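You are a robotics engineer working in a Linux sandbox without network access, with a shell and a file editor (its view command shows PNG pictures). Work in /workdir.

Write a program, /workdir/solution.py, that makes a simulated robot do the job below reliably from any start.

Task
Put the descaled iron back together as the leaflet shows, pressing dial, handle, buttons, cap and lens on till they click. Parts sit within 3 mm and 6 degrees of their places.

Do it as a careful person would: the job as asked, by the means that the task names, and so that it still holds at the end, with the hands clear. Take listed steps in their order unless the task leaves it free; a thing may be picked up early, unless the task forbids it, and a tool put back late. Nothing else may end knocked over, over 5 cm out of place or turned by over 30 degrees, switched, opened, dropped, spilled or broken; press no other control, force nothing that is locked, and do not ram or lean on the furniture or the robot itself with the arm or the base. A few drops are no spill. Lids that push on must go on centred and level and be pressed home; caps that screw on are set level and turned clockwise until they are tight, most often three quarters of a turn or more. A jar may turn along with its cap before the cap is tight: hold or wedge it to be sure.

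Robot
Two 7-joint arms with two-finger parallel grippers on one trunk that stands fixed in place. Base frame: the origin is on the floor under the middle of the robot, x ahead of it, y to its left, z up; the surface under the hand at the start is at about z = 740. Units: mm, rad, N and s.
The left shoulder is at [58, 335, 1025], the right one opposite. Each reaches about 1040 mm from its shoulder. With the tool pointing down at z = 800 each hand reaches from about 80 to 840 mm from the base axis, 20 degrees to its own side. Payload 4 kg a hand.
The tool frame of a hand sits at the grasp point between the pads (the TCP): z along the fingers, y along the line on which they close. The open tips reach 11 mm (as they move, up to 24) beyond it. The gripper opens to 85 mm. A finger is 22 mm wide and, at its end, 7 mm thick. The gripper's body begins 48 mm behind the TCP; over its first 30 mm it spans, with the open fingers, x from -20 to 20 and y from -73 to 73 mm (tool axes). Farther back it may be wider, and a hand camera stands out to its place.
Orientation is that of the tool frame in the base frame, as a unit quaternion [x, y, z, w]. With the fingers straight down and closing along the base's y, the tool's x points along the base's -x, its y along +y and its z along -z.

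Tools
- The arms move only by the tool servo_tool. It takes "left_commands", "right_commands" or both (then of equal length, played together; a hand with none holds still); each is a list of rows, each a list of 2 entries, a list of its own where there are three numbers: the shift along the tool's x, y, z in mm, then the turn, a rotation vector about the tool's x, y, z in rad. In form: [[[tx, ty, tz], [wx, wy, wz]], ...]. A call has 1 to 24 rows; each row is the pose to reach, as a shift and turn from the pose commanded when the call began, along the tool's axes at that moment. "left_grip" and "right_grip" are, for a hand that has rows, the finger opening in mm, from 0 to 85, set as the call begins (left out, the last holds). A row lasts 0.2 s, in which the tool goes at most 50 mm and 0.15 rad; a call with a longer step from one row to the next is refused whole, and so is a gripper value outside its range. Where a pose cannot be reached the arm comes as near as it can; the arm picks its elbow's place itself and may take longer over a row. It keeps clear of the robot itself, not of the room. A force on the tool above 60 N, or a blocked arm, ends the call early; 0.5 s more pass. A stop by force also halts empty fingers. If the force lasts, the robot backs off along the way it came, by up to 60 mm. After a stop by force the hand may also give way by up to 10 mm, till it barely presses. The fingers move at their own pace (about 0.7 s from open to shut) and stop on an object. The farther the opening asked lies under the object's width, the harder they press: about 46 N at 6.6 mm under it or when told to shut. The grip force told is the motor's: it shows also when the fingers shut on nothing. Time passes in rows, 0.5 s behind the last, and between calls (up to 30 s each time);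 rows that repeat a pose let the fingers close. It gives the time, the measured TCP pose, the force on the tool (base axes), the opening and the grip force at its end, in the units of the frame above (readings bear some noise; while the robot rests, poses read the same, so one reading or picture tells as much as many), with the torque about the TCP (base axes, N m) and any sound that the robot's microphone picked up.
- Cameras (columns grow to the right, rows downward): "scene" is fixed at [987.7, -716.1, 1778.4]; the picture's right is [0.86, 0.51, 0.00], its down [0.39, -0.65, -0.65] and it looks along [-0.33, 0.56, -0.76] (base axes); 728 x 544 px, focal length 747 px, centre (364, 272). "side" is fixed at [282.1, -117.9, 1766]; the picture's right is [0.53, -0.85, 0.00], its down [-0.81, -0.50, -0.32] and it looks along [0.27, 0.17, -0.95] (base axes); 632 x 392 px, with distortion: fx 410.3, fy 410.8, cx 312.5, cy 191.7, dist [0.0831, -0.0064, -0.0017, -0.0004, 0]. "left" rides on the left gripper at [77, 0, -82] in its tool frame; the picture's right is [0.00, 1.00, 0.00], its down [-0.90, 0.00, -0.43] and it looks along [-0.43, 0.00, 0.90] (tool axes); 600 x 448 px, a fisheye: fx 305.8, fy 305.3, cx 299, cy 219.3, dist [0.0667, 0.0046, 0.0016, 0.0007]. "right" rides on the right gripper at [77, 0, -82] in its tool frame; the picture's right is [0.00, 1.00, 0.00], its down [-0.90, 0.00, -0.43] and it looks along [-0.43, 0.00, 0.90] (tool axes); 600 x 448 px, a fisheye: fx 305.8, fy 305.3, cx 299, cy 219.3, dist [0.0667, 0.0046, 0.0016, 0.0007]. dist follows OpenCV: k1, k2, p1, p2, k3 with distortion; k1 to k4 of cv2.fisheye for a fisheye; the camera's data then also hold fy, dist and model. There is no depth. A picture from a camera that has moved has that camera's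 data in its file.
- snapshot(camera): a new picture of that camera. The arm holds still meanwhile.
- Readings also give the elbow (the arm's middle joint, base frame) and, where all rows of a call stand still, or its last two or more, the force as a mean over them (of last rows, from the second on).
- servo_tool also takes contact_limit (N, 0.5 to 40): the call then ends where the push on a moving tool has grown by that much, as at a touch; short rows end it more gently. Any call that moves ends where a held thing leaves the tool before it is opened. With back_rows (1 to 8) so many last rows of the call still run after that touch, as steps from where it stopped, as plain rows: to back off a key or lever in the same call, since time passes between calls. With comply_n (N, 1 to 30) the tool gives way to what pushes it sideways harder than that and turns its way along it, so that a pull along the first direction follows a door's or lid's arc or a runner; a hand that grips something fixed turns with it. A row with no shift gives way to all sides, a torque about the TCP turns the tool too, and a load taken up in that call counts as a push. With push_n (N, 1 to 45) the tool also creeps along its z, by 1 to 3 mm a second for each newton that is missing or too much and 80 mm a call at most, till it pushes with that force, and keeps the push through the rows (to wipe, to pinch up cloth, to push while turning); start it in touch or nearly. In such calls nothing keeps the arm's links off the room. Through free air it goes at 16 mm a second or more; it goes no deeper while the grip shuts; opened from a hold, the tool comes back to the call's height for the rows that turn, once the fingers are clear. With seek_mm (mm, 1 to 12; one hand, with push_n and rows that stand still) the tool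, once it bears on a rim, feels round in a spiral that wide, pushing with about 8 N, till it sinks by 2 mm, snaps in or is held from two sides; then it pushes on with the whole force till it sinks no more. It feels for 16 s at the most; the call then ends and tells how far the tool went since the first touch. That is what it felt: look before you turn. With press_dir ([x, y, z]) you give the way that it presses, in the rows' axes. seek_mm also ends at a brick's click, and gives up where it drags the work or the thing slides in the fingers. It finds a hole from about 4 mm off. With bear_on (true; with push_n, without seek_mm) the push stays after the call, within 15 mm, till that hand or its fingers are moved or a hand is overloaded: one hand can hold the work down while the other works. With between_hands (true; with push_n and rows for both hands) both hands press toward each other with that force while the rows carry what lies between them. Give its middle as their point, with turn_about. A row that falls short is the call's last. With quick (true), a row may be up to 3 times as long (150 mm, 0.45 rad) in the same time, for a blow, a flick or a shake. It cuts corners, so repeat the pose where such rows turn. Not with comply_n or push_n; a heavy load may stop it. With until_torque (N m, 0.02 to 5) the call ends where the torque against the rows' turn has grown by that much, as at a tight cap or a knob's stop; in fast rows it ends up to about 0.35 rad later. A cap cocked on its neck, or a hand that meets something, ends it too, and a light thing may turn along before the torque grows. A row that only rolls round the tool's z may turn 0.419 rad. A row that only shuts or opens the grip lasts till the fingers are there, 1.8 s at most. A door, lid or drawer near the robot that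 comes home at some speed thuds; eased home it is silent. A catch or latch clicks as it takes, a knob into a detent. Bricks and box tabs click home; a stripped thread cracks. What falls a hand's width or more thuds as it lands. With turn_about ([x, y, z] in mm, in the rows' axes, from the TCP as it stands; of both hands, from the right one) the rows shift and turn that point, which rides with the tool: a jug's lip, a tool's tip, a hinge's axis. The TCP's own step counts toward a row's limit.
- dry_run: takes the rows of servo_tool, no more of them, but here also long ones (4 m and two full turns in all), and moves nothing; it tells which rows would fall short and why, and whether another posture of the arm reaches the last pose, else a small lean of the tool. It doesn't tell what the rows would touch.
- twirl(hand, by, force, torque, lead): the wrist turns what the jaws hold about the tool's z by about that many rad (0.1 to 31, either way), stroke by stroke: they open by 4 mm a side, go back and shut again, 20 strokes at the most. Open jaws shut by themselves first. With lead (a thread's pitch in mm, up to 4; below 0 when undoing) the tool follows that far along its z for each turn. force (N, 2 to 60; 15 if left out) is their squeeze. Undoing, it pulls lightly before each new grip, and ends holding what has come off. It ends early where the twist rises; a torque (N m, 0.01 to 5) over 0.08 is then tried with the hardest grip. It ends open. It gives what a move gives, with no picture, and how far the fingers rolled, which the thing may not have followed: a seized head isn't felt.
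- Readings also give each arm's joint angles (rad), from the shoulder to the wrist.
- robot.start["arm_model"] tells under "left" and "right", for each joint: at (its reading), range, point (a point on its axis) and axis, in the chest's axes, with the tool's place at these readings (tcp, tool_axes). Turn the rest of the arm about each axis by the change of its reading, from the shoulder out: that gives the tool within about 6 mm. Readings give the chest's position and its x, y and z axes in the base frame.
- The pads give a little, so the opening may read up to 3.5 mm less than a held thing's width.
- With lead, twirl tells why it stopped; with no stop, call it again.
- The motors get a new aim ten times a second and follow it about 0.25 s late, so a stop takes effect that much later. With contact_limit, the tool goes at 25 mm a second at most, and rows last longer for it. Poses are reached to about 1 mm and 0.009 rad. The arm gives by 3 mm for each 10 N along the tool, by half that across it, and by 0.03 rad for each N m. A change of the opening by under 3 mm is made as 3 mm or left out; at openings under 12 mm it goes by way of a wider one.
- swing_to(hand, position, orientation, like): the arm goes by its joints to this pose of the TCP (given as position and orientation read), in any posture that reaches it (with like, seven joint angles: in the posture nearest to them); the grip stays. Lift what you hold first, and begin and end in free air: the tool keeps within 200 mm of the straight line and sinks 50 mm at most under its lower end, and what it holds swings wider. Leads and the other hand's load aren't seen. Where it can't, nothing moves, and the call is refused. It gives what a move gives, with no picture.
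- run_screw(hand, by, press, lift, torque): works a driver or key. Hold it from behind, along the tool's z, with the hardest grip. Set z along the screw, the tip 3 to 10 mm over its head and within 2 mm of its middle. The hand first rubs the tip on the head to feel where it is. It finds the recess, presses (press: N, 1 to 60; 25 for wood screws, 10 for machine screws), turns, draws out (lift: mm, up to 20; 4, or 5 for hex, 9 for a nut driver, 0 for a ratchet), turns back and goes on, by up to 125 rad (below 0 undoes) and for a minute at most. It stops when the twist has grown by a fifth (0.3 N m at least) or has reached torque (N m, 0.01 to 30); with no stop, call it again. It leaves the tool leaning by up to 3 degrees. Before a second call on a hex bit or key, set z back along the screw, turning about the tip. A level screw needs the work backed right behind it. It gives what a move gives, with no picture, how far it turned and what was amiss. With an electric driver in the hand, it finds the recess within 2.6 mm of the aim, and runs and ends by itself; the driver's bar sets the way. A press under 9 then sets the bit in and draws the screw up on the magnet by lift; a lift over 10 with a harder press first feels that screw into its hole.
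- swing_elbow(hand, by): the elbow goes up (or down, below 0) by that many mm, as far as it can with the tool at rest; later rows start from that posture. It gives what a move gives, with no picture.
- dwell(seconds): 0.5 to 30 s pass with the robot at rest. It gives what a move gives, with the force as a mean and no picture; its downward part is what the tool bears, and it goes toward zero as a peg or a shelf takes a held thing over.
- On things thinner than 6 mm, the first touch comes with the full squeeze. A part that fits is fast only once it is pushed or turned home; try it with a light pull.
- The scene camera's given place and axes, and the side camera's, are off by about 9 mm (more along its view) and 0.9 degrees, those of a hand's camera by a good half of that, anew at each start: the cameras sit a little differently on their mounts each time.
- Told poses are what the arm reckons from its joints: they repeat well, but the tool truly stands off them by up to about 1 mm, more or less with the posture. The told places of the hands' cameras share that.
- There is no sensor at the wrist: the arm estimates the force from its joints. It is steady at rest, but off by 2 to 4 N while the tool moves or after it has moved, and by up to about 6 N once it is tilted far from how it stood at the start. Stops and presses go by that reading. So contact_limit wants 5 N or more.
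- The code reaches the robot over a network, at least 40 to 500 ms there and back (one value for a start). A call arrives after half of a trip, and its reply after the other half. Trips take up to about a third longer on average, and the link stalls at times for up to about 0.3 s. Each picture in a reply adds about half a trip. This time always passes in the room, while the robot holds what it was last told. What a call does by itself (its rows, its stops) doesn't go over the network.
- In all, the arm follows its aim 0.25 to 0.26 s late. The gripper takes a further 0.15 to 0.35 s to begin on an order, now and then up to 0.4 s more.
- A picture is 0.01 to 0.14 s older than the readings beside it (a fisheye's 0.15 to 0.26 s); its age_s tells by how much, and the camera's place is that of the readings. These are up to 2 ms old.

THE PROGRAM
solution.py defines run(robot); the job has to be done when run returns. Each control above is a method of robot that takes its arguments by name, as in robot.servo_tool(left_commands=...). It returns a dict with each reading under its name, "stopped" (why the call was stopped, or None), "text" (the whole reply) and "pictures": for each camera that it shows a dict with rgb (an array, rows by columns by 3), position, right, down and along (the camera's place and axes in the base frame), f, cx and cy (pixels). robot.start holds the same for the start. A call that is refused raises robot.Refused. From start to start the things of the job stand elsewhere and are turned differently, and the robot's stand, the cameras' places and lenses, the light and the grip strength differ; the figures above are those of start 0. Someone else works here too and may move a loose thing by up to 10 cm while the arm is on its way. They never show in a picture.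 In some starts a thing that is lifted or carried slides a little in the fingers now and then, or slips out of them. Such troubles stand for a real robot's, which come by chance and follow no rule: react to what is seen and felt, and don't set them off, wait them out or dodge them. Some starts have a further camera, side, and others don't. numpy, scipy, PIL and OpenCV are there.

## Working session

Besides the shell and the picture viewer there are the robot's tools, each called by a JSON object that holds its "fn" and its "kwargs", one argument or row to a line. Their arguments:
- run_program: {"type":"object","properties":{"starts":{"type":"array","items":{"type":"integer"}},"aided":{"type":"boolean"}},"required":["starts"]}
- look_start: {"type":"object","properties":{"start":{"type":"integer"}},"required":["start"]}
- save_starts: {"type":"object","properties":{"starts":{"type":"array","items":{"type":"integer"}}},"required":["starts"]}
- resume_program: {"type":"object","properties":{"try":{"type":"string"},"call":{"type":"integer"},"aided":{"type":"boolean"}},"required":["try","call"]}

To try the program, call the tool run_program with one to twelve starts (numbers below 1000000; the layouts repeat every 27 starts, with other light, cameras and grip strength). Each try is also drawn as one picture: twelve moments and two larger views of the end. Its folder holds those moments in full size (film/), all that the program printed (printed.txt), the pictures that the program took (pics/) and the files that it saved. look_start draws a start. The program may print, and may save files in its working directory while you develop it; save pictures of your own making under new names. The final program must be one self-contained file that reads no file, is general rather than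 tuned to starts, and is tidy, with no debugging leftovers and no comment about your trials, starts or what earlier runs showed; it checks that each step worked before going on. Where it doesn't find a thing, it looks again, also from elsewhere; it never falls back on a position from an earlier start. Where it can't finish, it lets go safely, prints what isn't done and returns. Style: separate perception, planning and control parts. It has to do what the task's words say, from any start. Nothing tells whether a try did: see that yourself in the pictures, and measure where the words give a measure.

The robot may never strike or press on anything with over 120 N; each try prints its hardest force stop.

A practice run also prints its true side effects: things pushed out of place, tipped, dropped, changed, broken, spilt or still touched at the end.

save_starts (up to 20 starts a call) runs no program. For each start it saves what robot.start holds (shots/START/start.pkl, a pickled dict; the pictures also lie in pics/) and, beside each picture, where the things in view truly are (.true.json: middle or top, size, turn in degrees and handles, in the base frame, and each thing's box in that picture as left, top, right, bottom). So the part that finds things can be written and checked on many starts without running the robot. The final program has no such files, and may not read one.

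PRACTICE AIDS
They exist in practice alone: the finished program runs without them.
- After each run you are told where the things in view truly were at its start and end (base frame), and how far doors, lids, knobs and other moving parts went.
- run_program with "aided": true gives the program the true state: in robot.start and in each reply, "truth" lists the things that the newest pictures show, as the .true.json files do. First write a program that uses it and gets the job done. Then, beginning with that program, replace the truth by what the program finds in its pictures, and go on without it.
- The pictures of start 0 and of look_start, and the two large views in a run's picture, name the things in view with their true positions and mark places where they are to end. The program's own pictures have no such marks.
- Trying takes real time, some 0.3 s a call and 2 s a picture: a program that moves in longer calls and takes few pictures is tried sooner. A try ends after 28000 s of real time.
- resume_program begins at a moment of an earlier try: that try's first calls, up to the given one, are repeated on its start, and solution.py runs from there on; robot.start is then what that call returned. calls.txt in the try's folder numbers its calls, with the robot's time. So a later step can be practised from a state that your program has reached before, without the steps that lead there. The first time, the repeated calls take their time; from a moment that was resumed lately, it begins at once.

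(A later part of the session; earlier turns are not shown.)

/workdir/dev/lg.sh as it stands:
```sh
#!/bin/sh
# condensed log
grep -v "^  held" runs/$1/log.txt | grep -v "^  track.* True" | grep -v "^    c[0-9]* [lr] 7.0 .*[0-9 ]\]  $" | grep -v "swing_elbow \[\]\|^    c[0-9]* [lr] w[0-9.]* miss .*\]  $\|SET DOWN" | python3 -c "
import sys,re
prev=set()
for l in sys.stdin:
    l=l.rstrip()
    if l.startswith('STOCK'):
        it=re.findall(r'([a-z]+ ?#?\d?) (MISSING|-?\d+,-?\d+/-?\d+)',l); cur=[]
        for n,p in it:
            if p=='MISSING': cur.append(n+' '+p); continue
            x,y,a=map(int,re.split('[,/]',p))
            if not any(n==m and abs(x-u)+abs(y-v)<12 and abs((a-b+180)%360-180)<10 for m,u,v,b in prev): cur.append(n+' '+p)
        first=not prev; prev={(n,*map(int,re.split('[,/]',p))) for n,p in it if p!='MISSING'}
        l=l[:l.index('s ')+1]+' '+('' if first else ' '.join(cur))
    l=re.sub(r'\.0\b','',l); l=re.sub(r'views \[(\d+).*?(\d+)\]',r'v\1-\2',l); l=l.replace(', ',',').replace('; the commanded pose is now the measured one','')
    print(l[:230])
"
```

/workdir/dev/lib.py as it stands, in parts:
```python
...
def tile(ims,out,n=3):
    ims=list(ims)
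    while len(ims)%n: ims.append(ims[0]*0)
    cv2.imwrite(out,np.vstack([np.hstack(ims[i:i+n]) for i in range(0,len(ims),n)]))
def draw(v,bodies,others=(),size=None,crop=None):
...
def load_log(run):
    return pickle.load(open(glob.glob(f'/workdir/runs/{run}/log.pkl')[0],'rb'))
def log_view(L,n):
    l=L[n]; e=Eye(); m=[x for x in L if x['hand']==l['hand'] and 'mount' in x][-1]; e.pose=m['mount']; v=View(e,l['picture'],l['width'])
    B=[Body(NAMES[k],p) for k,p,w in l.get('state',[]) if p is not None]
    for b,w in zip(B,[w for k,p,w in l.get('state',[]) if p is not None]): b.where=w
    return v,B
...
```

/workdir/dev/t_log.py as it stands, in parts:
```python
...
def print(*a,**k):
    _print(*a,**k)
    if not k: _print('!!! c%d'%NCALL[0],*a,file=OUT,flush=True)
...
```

View /workdir/v/a.png

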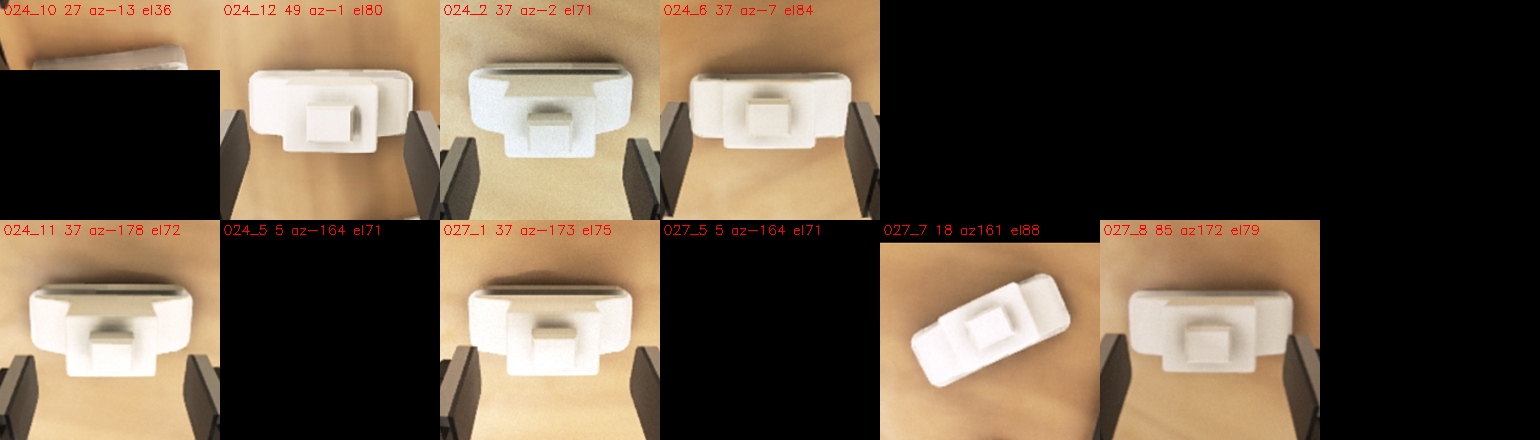

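{"fn": "run_program", "kwargs": {
  "starts": [4,6,7,9,11,12],
  "aided": true
}}

```text
start 4: the program ran to its end; ended at 1759 s after 810 calls; force stops 0; side effects: none; picture: runs/031_start4/film.png
truly, at the start (base frame, mm): steel iron soleplate middle [613.0, 102.0, 762.0], turned -111.0 degrees; cream thermostat middle [587.0, -251.0, 759.0], turned 70.0 degrees; red steam seal middle [521.0, -139.0, 756.0], turned -92.0 degrees; dark heat skirt middle [585.0, 347.0, 748.0], turned 7.0 degrees; teal water tank middle [614.0, -128.0, 767.0], turned 51.0 degrees; white heel rest middle [533.0, 473.0, 772.0], turned 100.0 degrees; white piston pump middle [366.0, 116.0, 777.0], turned -88.0 degrees; white piston pump middle [368.0, 66.0, 777.0], turned -88.0 degrees; green anti-scale rod middle [370.0, 15.0, 796.0], turned -88.0 degrees; yellow heat dial middle [492.0, -211.0, 747.0], turned 21.0 degrees; iron handle middle [394.0, 363.0, 755.0], turned -95.0 degrees; blue pump button middle [490.0, 190.0, 747.0], turned 67.0 degrees; blue pump button middle [401.0, -224.0, 747.0], turned -170.0 degrees; white filler cap middle [492.0, -328.0, 748.0], turned -154.0 degrees; orange pilot lens middle [461.0, -83.0, 747.0], turned 164.0 degrees; wooden parts rack middle [367.0, 91.0, 760.0], turned -88.0 degrees
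truly, at the end (base frame, mm): steel iron soleplate middle [615.0, 101.0, 762.0], turned -111.0 degrees; cream thermostat middle [628.0, 138.0, 767.0], turned 71.0 degrees; red steam seal middle [598.0, 56.0, 764.0], turned -98.0 degrees; dark heat skirt middle [615.0, 103.0, 764.0], turned -111.0 degrees; teal water tank middle [600.0, 60.0, 799.0], turned -110.0 degrees; white heel rest middle [647.0, 186.0, 804.0], turned -110.0 degrees; white piston pump middle [621.0, 79.0, 827.0], turned -65.0 degrees; white piston pump middle [597.0, 88.0, 827.0], turned -65.0 degrees; green anti-scale rod middle [599.0, 55.0, 820.0], turned -153.0 degrees; yellow heat dial middle [628.0, 138.0, 783.0], turned 136.0 degrees; iron handle middle [623.0, 121.0, 841.0], turned -110.0 degrees; blue pump button middle [598.0, 87.0, 857.0], turned 62.0 degrees; blue pump button middle [621.0, 78.0, 857.0], turned -145.0 degrees; white filler cap middle [588.0, 28.0, 804.0], turned -114.0 degrees; orange pilot lens middle [647.0, 186.0, 857.0], turned -165.0 degrees
Setback: the fingers meet something on their way to the seal.
Setback: the left arm stopped in row 2 (left hand): the held thing left the tool; the commanded pose is now the measured one.
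Setback: the handle does not go home.
Setback: the left arm stopped in row 11 (left hand): the held thing left the tool; the commanded pose is now the measured one.
The iron is back together.

start 6: the program ran to its end; ended at 1429 s after 766 calls; force stops 0; side effects: none; picture: runs/031_start6/film.png
truly, at the start (base frame, mm): steel iron soleplate middle [727.0, 55.0, 762.0], turned -81.0 degrees; cream thermostat middle [510.0, -159.0, 759.0], turned -132.0 degrees; red steam seal middle [829.0, 68.0, 756.0], turned 177.0 degrees; dark heat skirt middle [692.0, 283.0, 748.0], turned -1.0 degrees; teal water tank middle [642.0, -198.0, 767.0], turned 131.0 degrees; white heel rest middle [904.0, 328.0, 772.0], turned -26.0 degrees; white piston pump middle [594.0, 68.0, 777.0], turned -83.0 degrees; white piston pump middle [600.0, 19.0, 777.0], turned -83.0 degrees; green anti-scale rod middle [607.0, -32.0, 796.0], turned -83.0 degrees; yellow heat dial middle [596.0, -315.0, 747.0], turned 112.0 degrees; iron handle middle [519.0, 318.0, 755.0], turned 81.0 degrees; blue pump button middle [672.0, -342.0, 747.0], turned 52.0 degrees; blue pump button middle [622.0, -422.0, 747.0], turned 163.0 degrees; white filler cap middle [770.0, -332.0, 748.0], turned 116.0 degrees; orange pilot lens middle [497.0, -299.0, 747.0], turned 61.0 degrees; wooden parts rack middle [597.0, 43.0, 760.0], turned -83.0 degrees
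truly, at the end (base frame, mm): steel iron soleplate middle [727.0, 56.0, 762.0], turned -81.0 degrees; cream thermostat middle [722.0, 94.0, 767.0], turned -80.0 degrees; red steam seal middle [735.0, 7.0, 764.0], turned -173.0 degrees; dark heat skirt middle [726.0, 58.0, 764.0], turned -81.0 degrees; teal water tank middle [735.0, 12.0, 799.0], turned -80.0 degrees; white heel rest middle [712.0, 145.0, 804.0], turned -80.0 degrees; white piston pump middle [743.0, 39.0, 827.0], turned -81.0 degrees; white piston pump middle [719.0, 34.0, 827.0], turned -50.0 degrees; green anti-scale rod middle [737.0, 7.0, 820.0], turned -111.0 degrees; yellow heat dial middle [722.0, 94.0, 783.0], turned 91.0 degrees; iron handle middle [724.0, 77.0, 841.0], turned -80.0 degrees; blue pump button middle [743.0, 39.0, 857.0], turned 77.0 degrees; blue pump button middle [719.0, 35.0, 857.0], turned -158.0 degrees; white filler cap middle [741.0, -22.0, 804.0], turned -159.0 degrees; orange pilot lens middle [713.0, 145.0, 857.0], turned 39.0 degrees
Setback: something lies under the heel rest.
Setback: the handle does not go home.
The iron is back together.

start 7: the program ran to its end; ended at 850 s after 336 calls; force stops 0; side effects: none; picture: runs/031_start7/film.png
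truly, at the start (base frame, mm): steel iron soleplate middle [569.0, 86.0, 762.0], turned -25.0 degrees; cream thermostat middle [498.0, -253.0, 759.0], turned 170.0 degrees; red steam seal middle [457.0, 401.0, 756.0], turned 39.0 degrees; dark heat skirt middle [574.0, 290.0, 748.0], turned 7.0 degrees; teal water tank middle [571.0, -84.0, 767.0], turned 161.0 degrees; white heel rest middle [539.0, 423.0, 772.0], turned 41.0 degrees; white piston pump middle [405.0, 135.0, 777.0], turned -90.0 degrees; white piston pump middle [405.0, 85.0, 777.0], turned -90.0 degrees; green anti-scale rod middle [405.0, 34.0, 796.0], turned -90.0 degrees; yellow heat dial middle [597.0, -201.0, 747.0], turned -129.0 degrees; iron handle middle [382.0, 397.0, 755.0], turned 79.0 degrees; blue pump button middle [352.0, 89.0, 747.0], turned -150.0 degrees; blue pump button middle [804.0, -100.0, 747.0], turned -176.0 degrees; white filler cap middle [446.0, -66.0, 748.0], turned -22.0 degrees; orange pilot lens middle [501.0, -168.0, 747.0], turned -106.0 degrees; wooden parts rack middle [405.0, 110.0, 760.0], turned -90.0 degrees
truly, at the end (base frame, mm): steel iron soleplate middle [570.0, 86.0, 762.0], turned -25.0 degrees; cream thermostat middle [535.0, 102.0, 767.0], turned 156.0 degrees; red steam seal middle [615.0, 64.0, 765.0], turned -2.0 degrees; dark heat skirt middle [568.0, 87.0, 783.0], turned -25.0 degrees; teal water tank middle [571.0, -84.0, 767.0], turned 161.0 degrees; white heel rest middle [539.0, 423.0, 772.0], turned 41.0 degrees; white piston pump middle [405.0, 135.0, 777.0], turned -90.0 degrees; white piston pump middle [405.0, 85.0, 777.0], turned -90.0 degrees; green anti-scale rod middle [405.0, 34.0, 796.0], turned -90.0 degrees; yellow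 heat dial middle [597.0, -201.0, 747.0], turned -129.0 degrees; iron handle middle [382.0, 397.0, 755.0], turned 79.0 degrees; blue pump button middle [352.0, 89.0, 747.0], turned -150.0 degrees; blue pump button middle [804.0, -100.0, 747.0], turned -176.0 degrees; white filler cap middle [446.0, -66.0, 748.0], turned -22.0 degrees; orange pilot lens middle [501.0, -168.0, 747.0], turned -106.0 degrees
Setback: the skirt is not where it was.
Setback: the skirt is not where it was.
Setback: the skirt is not where it was.
Setback: the skirt is not where it was.
Setback: the skirt is not where it was.
Setback: the skirt is not where it was.
Not done: skirt, tank, heel rest, dial, pump, pump, handle, button, button, rod, lens, cap.

start 9: the program ran to its end; ended at 1697 s after 785 calls; force stops 0; side effects: none; picture: runs/031_start9/film.png
truly, at the start (base frame, mm): steel iron soleplate middle [571.0, 29.0, 762.0], turned 145.0 degrees; cream thermostat middle [598.0, -312.0, 759.0], turned 87.0 degrees; red steam seal middle [360.0, 286.0, 756.0], turned 5.0 degrees; dark heat skirt middle [548.0, 225.0, 748.0], turned -6.0 degrees; teal water tank middle [399.0, -228.0, 767.0], turned -83.0 degrees; white heel rest middle [609.0, 371.0, 772.0], turned 1.0 degrees; white piston pump middle [376.0, 109.0, 777.0], turned -80.0 degrees; white piston pump middle [385.0, 60.0, 777.0], turned -80.0 degrees; green anti-scale rod middle [394.0, 10.0, 796.0], turned -80.0 degrees; yellow heat dial middle [506.0, -128.0, 747.0], turned -95.0 degrees; iron handle middle [433.0, 378.0, 755.0], turned -171.0 degrees; blue pump button middle [560.0, -216.0, 747.0], turned -162.0 degrees; blue pump button middle [731.0, -244.0, 747.0], turned 52.0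 degrees; white filler cap middle [633.0, -189.0, 748.0], turned -126.0 degrees; orange pilot lens middle [549.0, -272.0, 747.0], turned -80.0 degrees; wooden parts rack middle [381.0, 85.0, 760.0], turned -80.0 degrees
truly, at the end (base frame, mm): steel iron soleplate middle [572.0, 29.0, 762.0], turned 145.0 degrees; cream thermostat middle [605.0, 6.0, 767.0], turned 146.0 degrees; red steam seal middle [533.0, 57.0, 764.0], turned -12.0 degrees; dark heat skirt middle [574.0, 28.0, 764.0], turned 145.0 degrees; teal water tank middle [537.0, 55.0, 799.0], turned 143.0 degrees; white heel rest middle [647.0, -23.0, 804.0], turned 144.0 degrees; white piston pump middle [550.0, 30.0, 827.0], turned -124.0 degrees; white piston pump middle [565.0, 50.0, 827.0], turned -6.0 degrees; green anti-scale rod middle [534.0, 58.0, 820.0], turned -68.0 degrees; yellow heat dial middle [605.0, 6.0, 783.0], turned -85.0 degrees; iron handle middle [591.0, 17.0, 841.0], turned 144.0 degrees; blue pump button middle [565.0, 51.0, 857.0], turned -123.0 degrees; blue pump button middle [551.0, 31.0, 857.0], turned 91.0 degrees; white filler cap middle [509.0, 76.0, 804.0], turned -177.0 degrees; orange pilot lens middle [647.0, -23.0, 857.0], turned -55.0 degrees
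Setback: the thermostat is not where it was.
Setback: the right arm stopped in row 2 (right hand): the held thing left the tool; the commanded pose is now the measured one.
Setback: the handle does not go home.
The iron is back together.

start 11: the program ran to its end; ended at 1136 s after 527 calls; force stops 0; side effects: none; picture: runs/031_start11/film.png
truly, at the start (base frame, mm): steel iron soleplate middle [631.0, -41.0, 762.0], turned -99.0 degrees; cream thermostat middle [760.0, -477.0, 759.0], turned 18.0 degrees; red steam seal middle [566.0, 255.0, 756.0], turned -131.0 degrees; dark heat skirt middle [676.0, 165.0, 748.0], turned 0.0 degrees; teal water tank middle [619.0, -465.0, 767.0], turned -155.0 degrees; white heel rest middle [707.0, 322.0, 772.0], turned -173.0 degrees; white piston pump middle [488.0, 64.0, 777.0], turned -92.0 degrees; white piston pump middle [486.0, 14.0, 777.0], turned -92.0 degrees; green anti-scale rod middle [484.0, -37.0, 796.0], turned -92.0 degrees; yellow heat dial middle [502.0, -250.0, 747.0], turned 33.0 degrees; iron handle middle [456.0, 311.0, 755.0], turned -122.0 degrees; blue pump button middle [464.0, -166.0, 747.0], turned 169.0 degrees; blue pump button middle [601.0, -238.0, 747.0], turned 133.0 degrees; white filler cap middle [750.0, -142.0, 748.0], turned -85.0 degrees; orange pilot lens middle [820.0, -326.0, 747.0], turned -91.0 degrees; wooden parts rack middle [487.0, 39.0, 760.0], turned -92.0 degrees
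truly, at the end (base frame, mm): steel iron soleplate middle [631.0, -41.0, 762.0], turned -99.0 degrees; dark heat skirt middle [631.0, -39.0, 764.0], turned -99.0 degrees; teal water tank middle [625.0, -84.0, 799.0], turned -97.0 degrees; white heel rest middle [645.0, 50.0, 804.0], turned -98.0 degrees; white piston pump middle [641.0, -60.0, 827.0], turned -128.0 degrees; white piston pump middle [616.0, -57.0, 827.0], turned -126.0 degrees; green anti-scale rod middle [625.0, -89.0, 820.0], turned -40.0 degrees; yellow heat dial middle [637.0, -2.0, 783.0], turned 99.0 degrees; iron handle middle [635.0, -19.0, 841.0], turned -98.0 degrees; blue pump button middle [617.0, -58.0, 857.0], turned 146.0 degrees; blue pump button middle [642.0, -61.0, 857.0], turned 125.0 degrees; white filler cap middle [621.0, -119.0, 804.0], turned -18.0 degrees; orange pilot lens middle [645.0, 50.0, 857.0], turned -75.0 degrees
The iron is back together.

start 12: the program ran to its end; ended at 1620 s after 787 calls; force stops 0; side effects: none; picture: runs/031_start12/film.png
truly, at the start (base frame, mm): steel iron soleplate middle [696.0, 59.0, 762.0], turned 87.0 degrees; cream thermostat middle [401.0, -252.0, 759.0], turned -38.0 degrees; red steam seal middle [601.0, 197.0, 756.0], turned -121.0 degrees; dark heat skirt middle [598.0, 357.0, 748.0], turned -95.0 degrees; teal water tank middle [546.0, 32.0, 767.0], turned -166.0 degrees; white heel rest middle [777.0, 359.0, 772.0], turned 83.0 degrees; white piston pump middle [421.0, 71.0, 777.0], turned -82.0 degrees; white piston pump middle [428.0, 22.0, 777.0], turned -82.0 degrees; green anti-scale rod middle [436.0, -29.0, 796.0], turned -82.0 degrees; yellow heat dial middle [673.0, -147.0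, 747.0], turned 129.0 degrees; iron handle middle [493.0, 265.0, 755.0], turned 92.0 degrees; blue pump button middle [585.0, -334.0, 747.0], turned 58.0 degrees; blue pump button middle [568.0, -191.0, 747.0], turned -28.0 degrees; white filler cap middle [506.0, -293.0, 748.0], turned 31.0 degrees; orange pilot lens middle [459.0, -239.0, 747.0], turned -164.0 degrees; wooden parts rack middle [425.0, 47.0, 760.0], turned -82.0 degrees
truly, at the end (base frame, mm): steel iron soleplate middle [696.0, 58.0, 762.0], turned 88.0 degrees; cream thermostat middle [696.0, 19.0, 767.0], turned 89.0 degrees; red steam seal middle [699.0, 107.0, 764.0], turned -127.0 degrees; dark heat skirt middle [697.0, 56.0, 764.0], turned 88.0 degrees; teal water tank middle [698.0, 102.0, 799.0], turned 87.0 degrees; white heel rest middle [693.0, -33.0, 804.0], turned 88.0 degrees; white piston pump middle [685.0, 77.0, 827.0], turned -54.0 degrees; white piston pump middle [710.0, 76.0, 827.0], turned -56.0 degrees; green anti-scale rod middle [699.0, 107.0, 820.0], turned -81.0 degrees; yellow heat dial middle [696.0, 19.0, 783.0], turned -158.0 degrees; iron handle middle [696.0, 36.0, 841.0], turned 88.0 degrees; blue pump button middle [710.0, 76.0, 857.0], turned 102.0 degrees; blue pump button middle [685.0, 77.0, 857.0], turned 18.0 degrees; white filler cap middle [700.0, 137.0, 804.0], turned 58.0 degrees; orange pilot lens middle [693.0, -33.0, 857.0], turned -137.0 degrees
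Setback: the left arm stopped in row 2 (left hand): the held thing left the tool; the commanded pose is now the measured one.
Setback: the handle does not go home.
Setback: the handle is not where it was.
The iron is back together.
```

```bash
cd /workdir; ls runs | tail -8; sh dev/lg.sh 031_start7 | head -70; tail -n1 runs/031_*/log.txt
```

```text
030_start2
030_start3
031_start11
031_start12
031_start4
031_start6
031_start7
031_start9
STOCK [0,11] 109s 
STEP thermostat c35
## thermostat right cost8 tilt-0 early2 c35 t65
  FEEL thermostat True calls 1 gap1.6 off -0 0 right
    c62 r 7 w0 miss [0.3 0.1 9.3] z0.3 F [-1  0  1]  T
    c65 r 7 w0 miss [0.2 0.3 9.3] z0.3 F [-1 -2  1]  T
  PRESS thermostat x0 gap0.3 click False right tilt-0 c56
STEP seal c66
## seal left cost0 tilt-0 early0 c66 t142
    c86 l 7 w12.5 miss [0.2 0.3 6.6] z7.6 F [1 0 1]  T
  GAUGE seal -0.5
    c87 l 7 w12.5 miss [ 0.2  0.3 14.7] z7.7 F [1 0 0]  T
    c88 l 7 w12.5 miss [ 0.2  0.5 14.9] z7.9 F [0 0 2]  T
    c89 l 7 w12.5 miss [ 0.6  0.3 14.9] z7.9 F [1 0 1]  T
    c90 l 7 w12.5 miss [ 0.2 -0.  12.5] z5.5 F [ 0 -1  0]  T
  FEEL seal True calls 9 gap1.4 off -0.3 0.5 left
    c102 l 7 w0 miss [-0.5  0.3  9.8] z0.8 F [ 0 -1  1]  T
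    c105 l 7 w0 miss [-0.4  0.4  9.7] z0.7 F [-1  0  2]  T
  PRESS seal x0 gap0.7 click False left tilt7 c96
STEP skirt c106
## skirt left cost22 tilt-7 early6 c106 t224
    c124 l 7 w51.6 miss [ 0.4 -0.4 14.1] z20.1 F [1 0 0]  T
  FEEL skirt True calls 4 gap13.9 off 0 0 left
  track skirt [29] None [ 0.7  0.4 -0.9 -0.3 -0.6 24.3] sup27
!!! c134 Setback: the skirt is not where it was.
STOCK [30,39] 66s 
  track skirt [40] None [  0.4  -1.6   0.    0.3   0.4 -37.2] sup25
!!! c173 Setback: the skirt is not where it was.
STOCK [41,50] 77s 
  track skirt [51] None [-0.6  1.1 -0.  -0.2  0.2 37.6] sup25
!!! c213 Setback: the skirt is not where it was.
STOCK [52,61] 68s 
  track skirt [62] None [-0.1 -0.6 -0.   0.2  0.5 -4.7] sup28
!!! c253 Setback: the skirt is not where it was.
STOCK [63,72] 67s 
  track skirt [73] None [-0.6  0.9  0.  -0.1  0.  21.3] sup25
!!! c293 Setback: the skirt is not where it was.
STOCK [74,83] 65s 
  track skirt [84] None [  0.1  -0.6  -0.    0.2  -0.2 -13. ] sup28
!!! c332 Setback: the skirt is not where it was.
!!! c336 Not done: skirt,tank,heel rest,dial,pump,pump,handle,button,button,rod,lens,cap.
END c336 t850 cpu472 rss770
==> runs/031_start11/log.txt <==
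END c527 t1136 cpu243 rss468

==> runs/031_start12/log.txt <==
END c787 t1619 cpu296 rss768

==> runs/031_start4/log.txt <==
END c810 t1759 cpu600 rss810

==> runs/031_start6/log.txt <==
END c766 t1429 cpu277 rss727

==> runs/031_start7/log.txt <==
END c336 t850 cpu472 rss770

==> runs/031_start9/log.txt <==
END c785 t1697 cpu632 rss773
```

View /workdir/runs/031_start7/film.png

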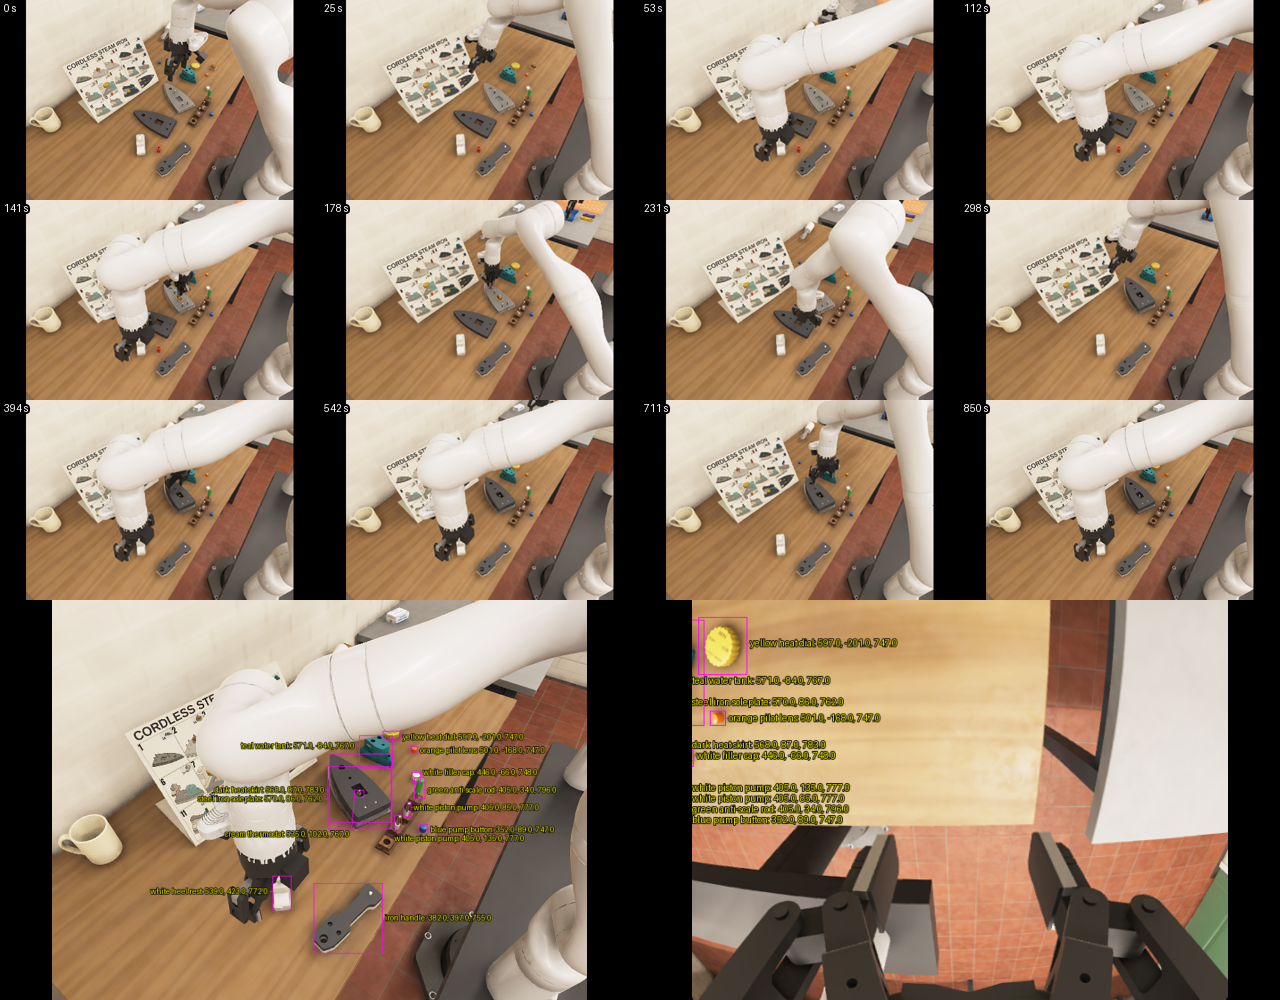

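```bash
cd /workdir; sed -n '/^STEP skirt/,/^STOCK/p' runs/031_start7/log.txt | cut -c1-200; python3 - <<'E'
exec(open('/workdir/dev/lib.py').read())
L=load_log('031_start7')
for n in (27,28,29,40): print(n,[t for t in L[n]['truth'] if t['name'].endswith('skirt')][0].items().__repr__()[:330])
ims=[]
for n in (28,29,40):
    v,B=log_view(L,n); ims.append(draw(v,[b for b in B if b.where!='loose'],B))
tile(ims,'/workdir/v/a.png',3)
E
for s in 4 6 9 11 12; do echo "== $s"; grep -h "FEEL skirt\|PRESS skirt" runs/031_start$s/log.txt; done; grep -h "FEEL skirt\|PRESS skirt" runs/027_*/log.txt
```

```text
STEP skirt c106
## skirt left cost22 tilt-7 early6 c106 t224
  track skirt [24] True [-0.4  0.1  0.  -0.3 -0.1 -0.3] sup95
  track skirt [24, 25] True [ 0.   0.1 -0.1 -0.1  0.2  0.2] sup86
    c113 l 7.0 w66.5 miss [-0.4 -0.2 -0.4] z-0.4 F [0 1 2]  
    c114 l w51.6 miss [-0.1  0.1 -0.1] z-0.1 F [-1 -1  1]  
  held 26 [-0.3  0.1 -0.1 -1.9  1.7  0.3] sup75 w 51.6
  held 27 [ 0.  -0.  -0.  -0.3  0.6 -0.1] sup72 w 51.6
  track soleplate [27] True [-0.6  0.2  0.   0.2  1.3 -5. ] sup61
  held 28 [-0.   0.  -0.1 -1.4  3.7  0.6] sup72 w 51.6
  track soleplate [27, 28] True [-0.1  0.1  0.9  0.1  0.2 -2.6] sup87
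    c124 l 7.0 w51.6 miss [ 0.4 -0.4 14.1] z20.1 F [1 0 0]  T
    c125 l w51.1 miss [ 1.9 -1.1  4.3] z15.4 F [0 0 6] d [-0.3  0.2] r [-3 -9  0]  
    c126 l w51.1 miss [ 2.3 -1.2  8.2] z12.8 F [-1 -1 14] d [-0.3  0.3] r [-3 -9  0]  
    c127 l w51.1 miss [ 0.2 -0.2  1.1] z13.9 F [ 0 -1  2] d [-0.2  0.2] r [ 0  0 -1]  
  FEEL skirt True calls 4 gap13.9 off 0.0 0.0 left
  track skirt [29] None [ 0.7  0.4 -0.9 -0.3 -0.6 24.3] sup27
!!! c134 Setback: the skirt is not where it was.
STOCK [30, 39] 66s dial 597,-202/0 sole 570,84/-24 hand 381,395/78 leaf 764,246/-9 tank 572,-85/160 heel 538,422/-139 rack 404,32/-89 butt 804,-100/0 butt 350,88/0 lens 500,-169/0 cap 445,-66/0
27 dict_items([('name', 'dark heat skirt'), ('centre', [587.0, 127.0, 832.0]), ('size', [220.0, 110.0, 16.0]), ('yaw', -25.0), ('tilt', 0), ('foot_top_z', [823.0, 840.0])])
28 dict_items([('name', 'dark heat skirt'), ('centre', [568.0, 87.0, 802.0]), ('size', [220.0, 110.0, 16.0]), ('yaw', -25.0), ('tilt', 0), ('foot_top_z', [793.0, 811.0])])
29 dict_items([('name', 'dark heat skirt'), ('centre', [568.0, 87.0, 783.0]), ('size', [220.0, 110.0, 16.0]), ('yaw', -25.0), ('tilt', 5), ('foot_top_z', [765.0, 801.0])])
40 dict_items([('name', 'dark heat skirt'), ('centre', [568.0, 87.0, 783.0]), ('size', [220.0, 110.0, 16.0]), ('yaw', -25.0), ('tilt', 5), ('foot_top_z', [765.0, 801.0])])
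== 4
  FEEL skirt True calls 3 gap6.1 off -0.4 0.0 left
  PRESS skirt x-5 gap0.4 click False left tilt-7 c169
== 6
  FEEL skirt True calls 1 gap6.6 off 0.0 0.0 left
  PRESS skirt x-5 gap0.7 click False left tilt-14 c126
== 9
  FEEL skirt True calls 1 gap11.9 off -0.0 0.0 left
  PRESS skirt x-5 gap0.2 click False left tilt-7 c233
== 11
  FEEL skirt True calls 1 gap6.3 off 0.0 0.0 left
  PRESS skirt x-5 gap0.6 click False left tilt-7 c126
== 12
  FEEL skirt True calls 1 gap9.8 off 0.0 -0.0 left
  PRESS skirt x-5 gap1.1 click False left tilt-14 c122
  FEEL skirt True calls 1 gap5.8 off -0.0 -0.0 left
  PRESS skirt x-5 gap0.8 click False left tilt7 c125
  FEEL skirt True calls 1 gap5.5 off 0.0 0.0 left
  PRESS skirt x-5 gap0.5 click False left tilt7 c125
  FEEL skirt True calls 1 gap6.1 off 0.0 0.0 right
  PRESS skirt x-5 gap0.1 click False right tilt-7 c127
  FEEL skirt True calls 1 gap6.5 off 0.0 0.0 left
  PRESS skirt x-5 gap-0.1 click False right tilt-7 c171
  FEEL skirt True calls 1 gap6.9 off 0.0 0.0 left
  PRESS skirt x-5 gap0.8 click False left tilt-7 c127
  FEEL skirt True calls 4 gap6.9 off 0.1 0.3 left
  PRESS skirt x-5 gap-0.0 click False left tilt-7 c173
```

View /workdir/v/a.png

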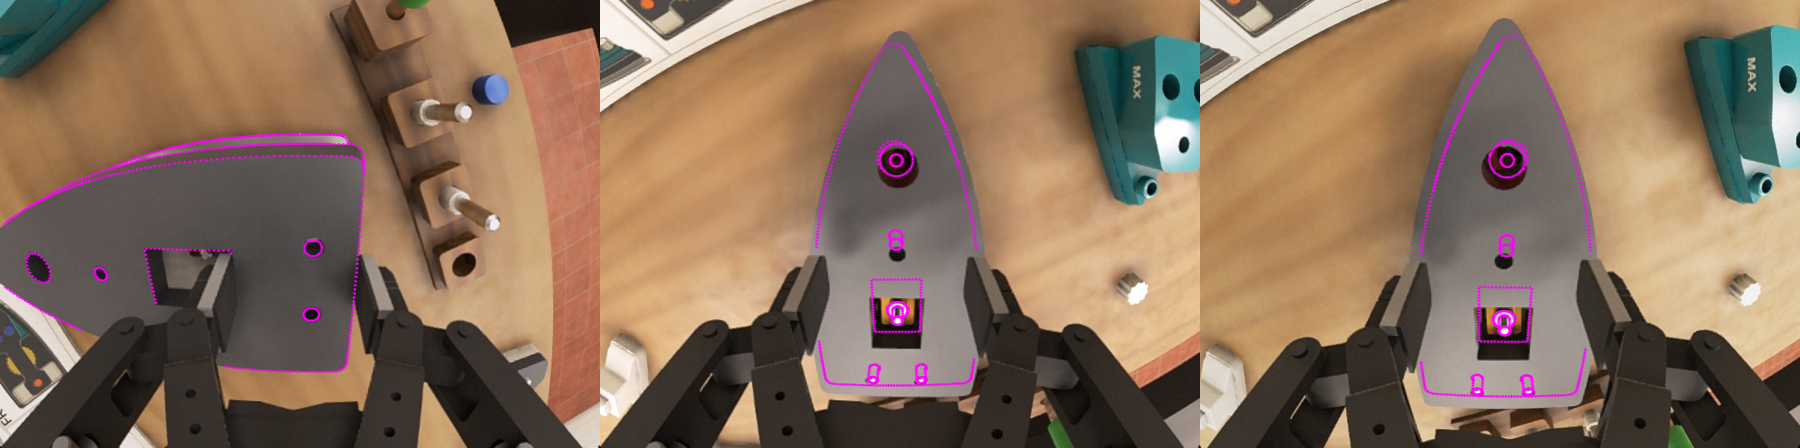

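```bash
cd /workdir; for s in 4 6 9 12; do echo "== $s"; sh dev/lg.sh 031_start$s | grep -B3 -A4 '^!!!.*Setback' | grep -v "^--" | cut -c1-170; done
```

```text
== 4
STEP seal c68
## seal left cost0 tilt-7 early0 c68 t167
    c76 l 7 w29.9 miss [-0.  -0.5 39.7] z39.7 F [0 1 2]  T
!!! c76 Setback: the fingers meet something on their way to the seal.
STOCK [20,29] 38s tank 566,-89/55
STEP seal c110
## seal right cost4 tilt-14 early0 c110 t245
    c129 r 7 w12.7 miss [ 0.6 -0.4  7.4] z8.4 F [2 0 0]  T
STEP handle c351
## handle left cost0 tilt-0 early0 c351 t716
    c360 l w0 miss [-0.3 -0.7  0.1] z45.1 F [-2  0 -2]  stopped in row 2 (left hand): the held thing left the tool
!!! c360 Setback: the left arm stopped in row 2 (left hand): the held thing left the tool.
STOCK [74,83] 67s hand 396,350/-112
STEP handle c395
## handle left cost0 tilt-0 early0 c395 t799
    c414 l 7 w28.9 miss [ 0.3 -0.2  7.6] z0.6 F [0 0 3]  T
    c437 l 7 w0 miss [-0.3 -0.3  9.4] z0.4 F [-2  0  4]  T
    c445 l 7 w0 miss [ 0.4 -0.3  9.2] z0.2 F [-1  0  0]  T
  PRESS handle x-52 gap0.2 click False left tilt7 c431
!!! c446 Setback: the handle does not go home.
STOCK [91,100] 64s 
STEP heel rest c480
## handle left cost0 tilt-0 early0 c480 t1036
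    c497 l 7 w28.9 miss [ 0.2 -0.6  8.1] z0.1 F [0 2 4]  T
STEP lens c672
## lens left cost7 tilt-0 early0 c672 t1484
    c684 l w0 miss [-83.7 -97.4  -4.2] z150.8 F [ 0 -1  0]  heard: thud | stopped in row 11 (left hand): the held thing left the tool
!!! c684 Setback: the left arm stopped in row 11 (left hand): the held thing left the tool.
STOCK [138,147] 64s lens 493,47/0
STEP lens c718
## lens left cost7 tilt-0 early0 c735 t1630
    c754 l 7 w15.6 miss [ 0.4 -0.8  7.9] z5.9 F [0 0 1]  T
== 6
## heel rest left cost35 tilt-28 early0 c171 t314
    c189 l 7 w44.1 miss [-2.1  0.9 31.7] z23.7 F [-2  0 -2]  left hand out of reach,approached as far as the arm can: row 3 (row 3: joint 6 at its end (1 is at the should
    c190 l w44.1 miss [-4.3  2.4 20.1] z43.8 F [-2 -1 -2]  left hand out of reach,approached as far as the arm can: row 3 (row 3: joint 6 at its end (1 is at the shoulder
!!! c190 Setback: something lies under the heel rest.
    c193 l w44.1 miss [-6.9  3.1 18.8] z170.6 F [1 0 0] SHORT
    c199 l 7 w44.1 miss [0.6 0.3 8.8] z0.8 F [2 2 4]  T
STOCK [41,50] 49s 
STEP heel rest c235
    c467 l 7 w0 miss [ 0.4 -0.3  9.3] z0.3 F [0 2 2]  stops so far: 2 | T
    c468 l w0 miss [-0.3 -0.5 -0.1] z30.2 F [ 1  1 -1]  stops so far: 2
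  PRESS handle x-52 gap0.3 click False left tilt-14 c454
!!! c468 Setback: the handle does not go home.
    c471 l w84.7 miss [ 0.6 -0.3  0.6] z115.6 F [1 2 0]  stops so far: 2
    c474 l w84.7 miss [ 0.3 -0.5  0.5] z115.6 F [1 1 1]  stops so far: 2
    c477 l w84.7 miss [ 0.1 -0.5  0. ] z85.1 F [-1  2  1]  stops so far: 2
    c480 l w84.7 miss [0.5 0.5 0. ] z35.1 F [0 2 0]  stops so far: 2
== 9
STEP thermostat c36
## thermostat right cost8 tilt-0 early2 c36 t67
  track thermostat [12,13] False [-60.2 -69.6   0.   -0.1   0.2 -10.6] sup87
!!! c42 Setback: the thermostat is not where it was.
STOCK [14,23] 39s ther 666,-375/86
STEP thermostat c75
## thermostat right cost8 tilt-0 early2 c75 t165
    c85 r w0 miss [-0.   0.1  0.1] z45.1 F [-1  0  1]  stopped in row 2 (right hand): the held thing left the tool
!!! c85 Setback: the right arm stopped in row 2 (right hand): the held thing left the tool.
STOCK [26,35] 44s ther 671,-375/108
STEP thermostat c118
## thermostat right cost8 tilt-0 early2 c135 t337
    c154 r 7 w36 miss [1.  0.4 6. ] z8 F [-1 -2  0]  T
    c477 l 7 w0 miss [0.2 0.2 8.6] z-0.4 F [0 1 1]  T
    c485 l 7 w0 miss [0.6 0.4 8.6] z-0.4 F [0 0 1]  T
  PRESS handle x-52 gap-0.4 click False left tilt-7 c471
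!!! c486 Setback: the handle does not go home.
STOCK [95,104] 109s 
STEP heel rest c520
## handle left cost0 tilt-7 early0 c520 t1188
    c536 l 7 w28.8 miss [ 1.2 -0.7  8.6] z0.6 F [0 2 0]  T
== 12
STEP tank c133
## tank left cost2 tilt-7 early0 c133 t284
    c143 l w58 miss [0.2 0.4 0.2] z45.2 F [-1  1  0]  stopped in row 2 (left hand): the held thing left the tool
!!! c143 Setback: the left arm stopped in row 2 (left hand): the held thing left the tool.
STOCK [32,41] 42s 
STEP tank c178
## tank left cost2 tilt-14 early0 c178 t374
    c198 l 7 w48 miss [0.3 0.1 7.6] z0.6 F [-3  0  2]  T
    c417 l 7 w0 miss [1.  0.5 9.7] z0.7 F [-2  1  2]  stops so far: 2 | T
    c418 l w0 miss [ 0.8  0.4 -0.3] z30.4 F [-2  0  0]  stops so far: 2
  PRESS handle x-52 gap0.7 click False left tilt-14 c404
!!! c418 Setback: the handle does not go home.
    c421 l w84.9 miss [ 1.4  0.4 -0.6] z114.5 F [-1 -2  1]  stops so far: 2
    c424 l w84.9 miss [-0.3  0.2 -0.1] z115 F [-2  0  0]  stops so far: 2
    c427 l w84.9 miss [ 0.2 -0.8 -0.3] z84.8 F [-1  0  0]  stops so far: 2
    c430 l w84.9 miss [ 0.1 -0.3 -0.4] z34.8 F [-1  0  1]  stops so far: 2
    c525 l w41.5 miss [ 0.3 -0.2  1.6] z890.7 F [-2  0  0]  stops so far: 2
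    c528 l w41.5 miss [ 0.9 -0.8 -0. ] z808.6 F [-2  0  1]  stops so far: 2
  track handle [103,104] False [-86.7 -16.3  -0.   -0.1  -0.4  11.5] sup86
!!! c530 Setback: the handle is not where it was.
    c533 l w85.2 miss [-1.5  0.7 -0. ] z990 F [ 0 -1  0]  stops so far: 2
    c536 l w85.2 miss [ 0.5 -0.4  0.3] z990.3 F [-2  0  0]  stops so far: 2
    c539 l w85.2 miss [0.5 0.3 0.2] z960.2 F [-2  0 -1]  stops so far: 2
    c542 l w85.2 miss [ 0.4 -0.2  0.3] z910.3 F [-2  0  1]  stops so far: 2
```

```bash
cd /workdir; for s in 4 6 9 11 12; do echo "== $s"; grep "FEEL" runs/031_start$s/log.txt | awk '{printf "%s:%s%s ", substr($2,1,4), ($3=="rest"?$6:$5), (/False/?"F":"")}'; echo; grep "PRESS" runs/031_start$s/log.txt | sed 's/heel rest/heel/' | awk '{printf "%s:%s%s ", substr($2,1,4), substr($4,4), ($6=="True"?"c":"")}'; echo; done
```

```text
== 4
ther:1 seal:5 skir:3 tank:1 heel:1 dial:2 pump:8 pump:10 hand:1 heel:1 hand:1 butt:2 butt:4 rod:8 lens:4 cap:2 
ther:0.5 seal:1.1 skir:0.4 tank:0.6 heel:0.4 dial:0.5c pump:0.5 pump:-0.2 hand:0.7 hand:0.2 heel:0.6 hand:0.2c butt:0.2c butt:0.3c rod:-0.2 lens:0.2c cap:0.9c 
== 6
ther:1 seal:6 skir:1 tank:1 heel:1 dial:2 pump:7 pump:7 hand:1 heel:1 hand:1 butt:2 butt:2 rod:2 lens:2 cap:2 
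ther:0.4 seal:0.2 skir:0.7 tank:0.4 heel:0.5 dial:0.7c pump:-0.3 pump:0.3 hand:0.2 hand:0.3 heel:0.5 hand:0.3c butt:0.2c butt:0.4c rod:0.4 lens:0.6c cap:0.3c 
== 9
ther:10 seal:7 skir:1 tank:1 heel:1 dial:5 pump:8 pump:8 hand:16 heel:1 hand:1 butt:2 butt:3 rod:2 lens:4 cap:8 
ther:0.1 seal:0.1 skir:0.2 tank:0.1 heel:-0.2 dial:0.7c pump:0.1 pump:-0.0 hand:-0.4 hand:-0.4 heel:0.1 hand:-0.3c butt:0.2c butt:0.4c rod:0.1 lens:-0.2c cap:-0.1c 
== 11
ther:4 seal:2 skir:1 tank:1 heel:1 dial:2 pump:8 pump:8 hand:1 butt:2 butt:2 rod:2 lens:4 cap:3 
ther:1.2 seal:0.1 skir:0.6 tank:1.5 heel:0.7 dial:1.3c pump:1.9 pump:1.3 hand:0.3c butt:1.0c butt:1.0c rod:0.8 lens:2.0c cap:1.0c 
== 12
ther:1 seal:4 skir:1 tank:1 heel:17 dial:2 pump:8 pump:8 hand:1 heel:1 hand:1 butt:2 butt:2 rod:2 lens:2 cap:3 
ther:0.7 seal:0.9 skir:1.1 tank:0.8 heel:0.4 dial:0.8c pump:0.4 pump:0.3 hand:0.9 hand:0.7 heel:0.6 hand:0.7c butt:0.5c butt:0.7c rod:0.6 lens:0.5c cap:0.6c 
```

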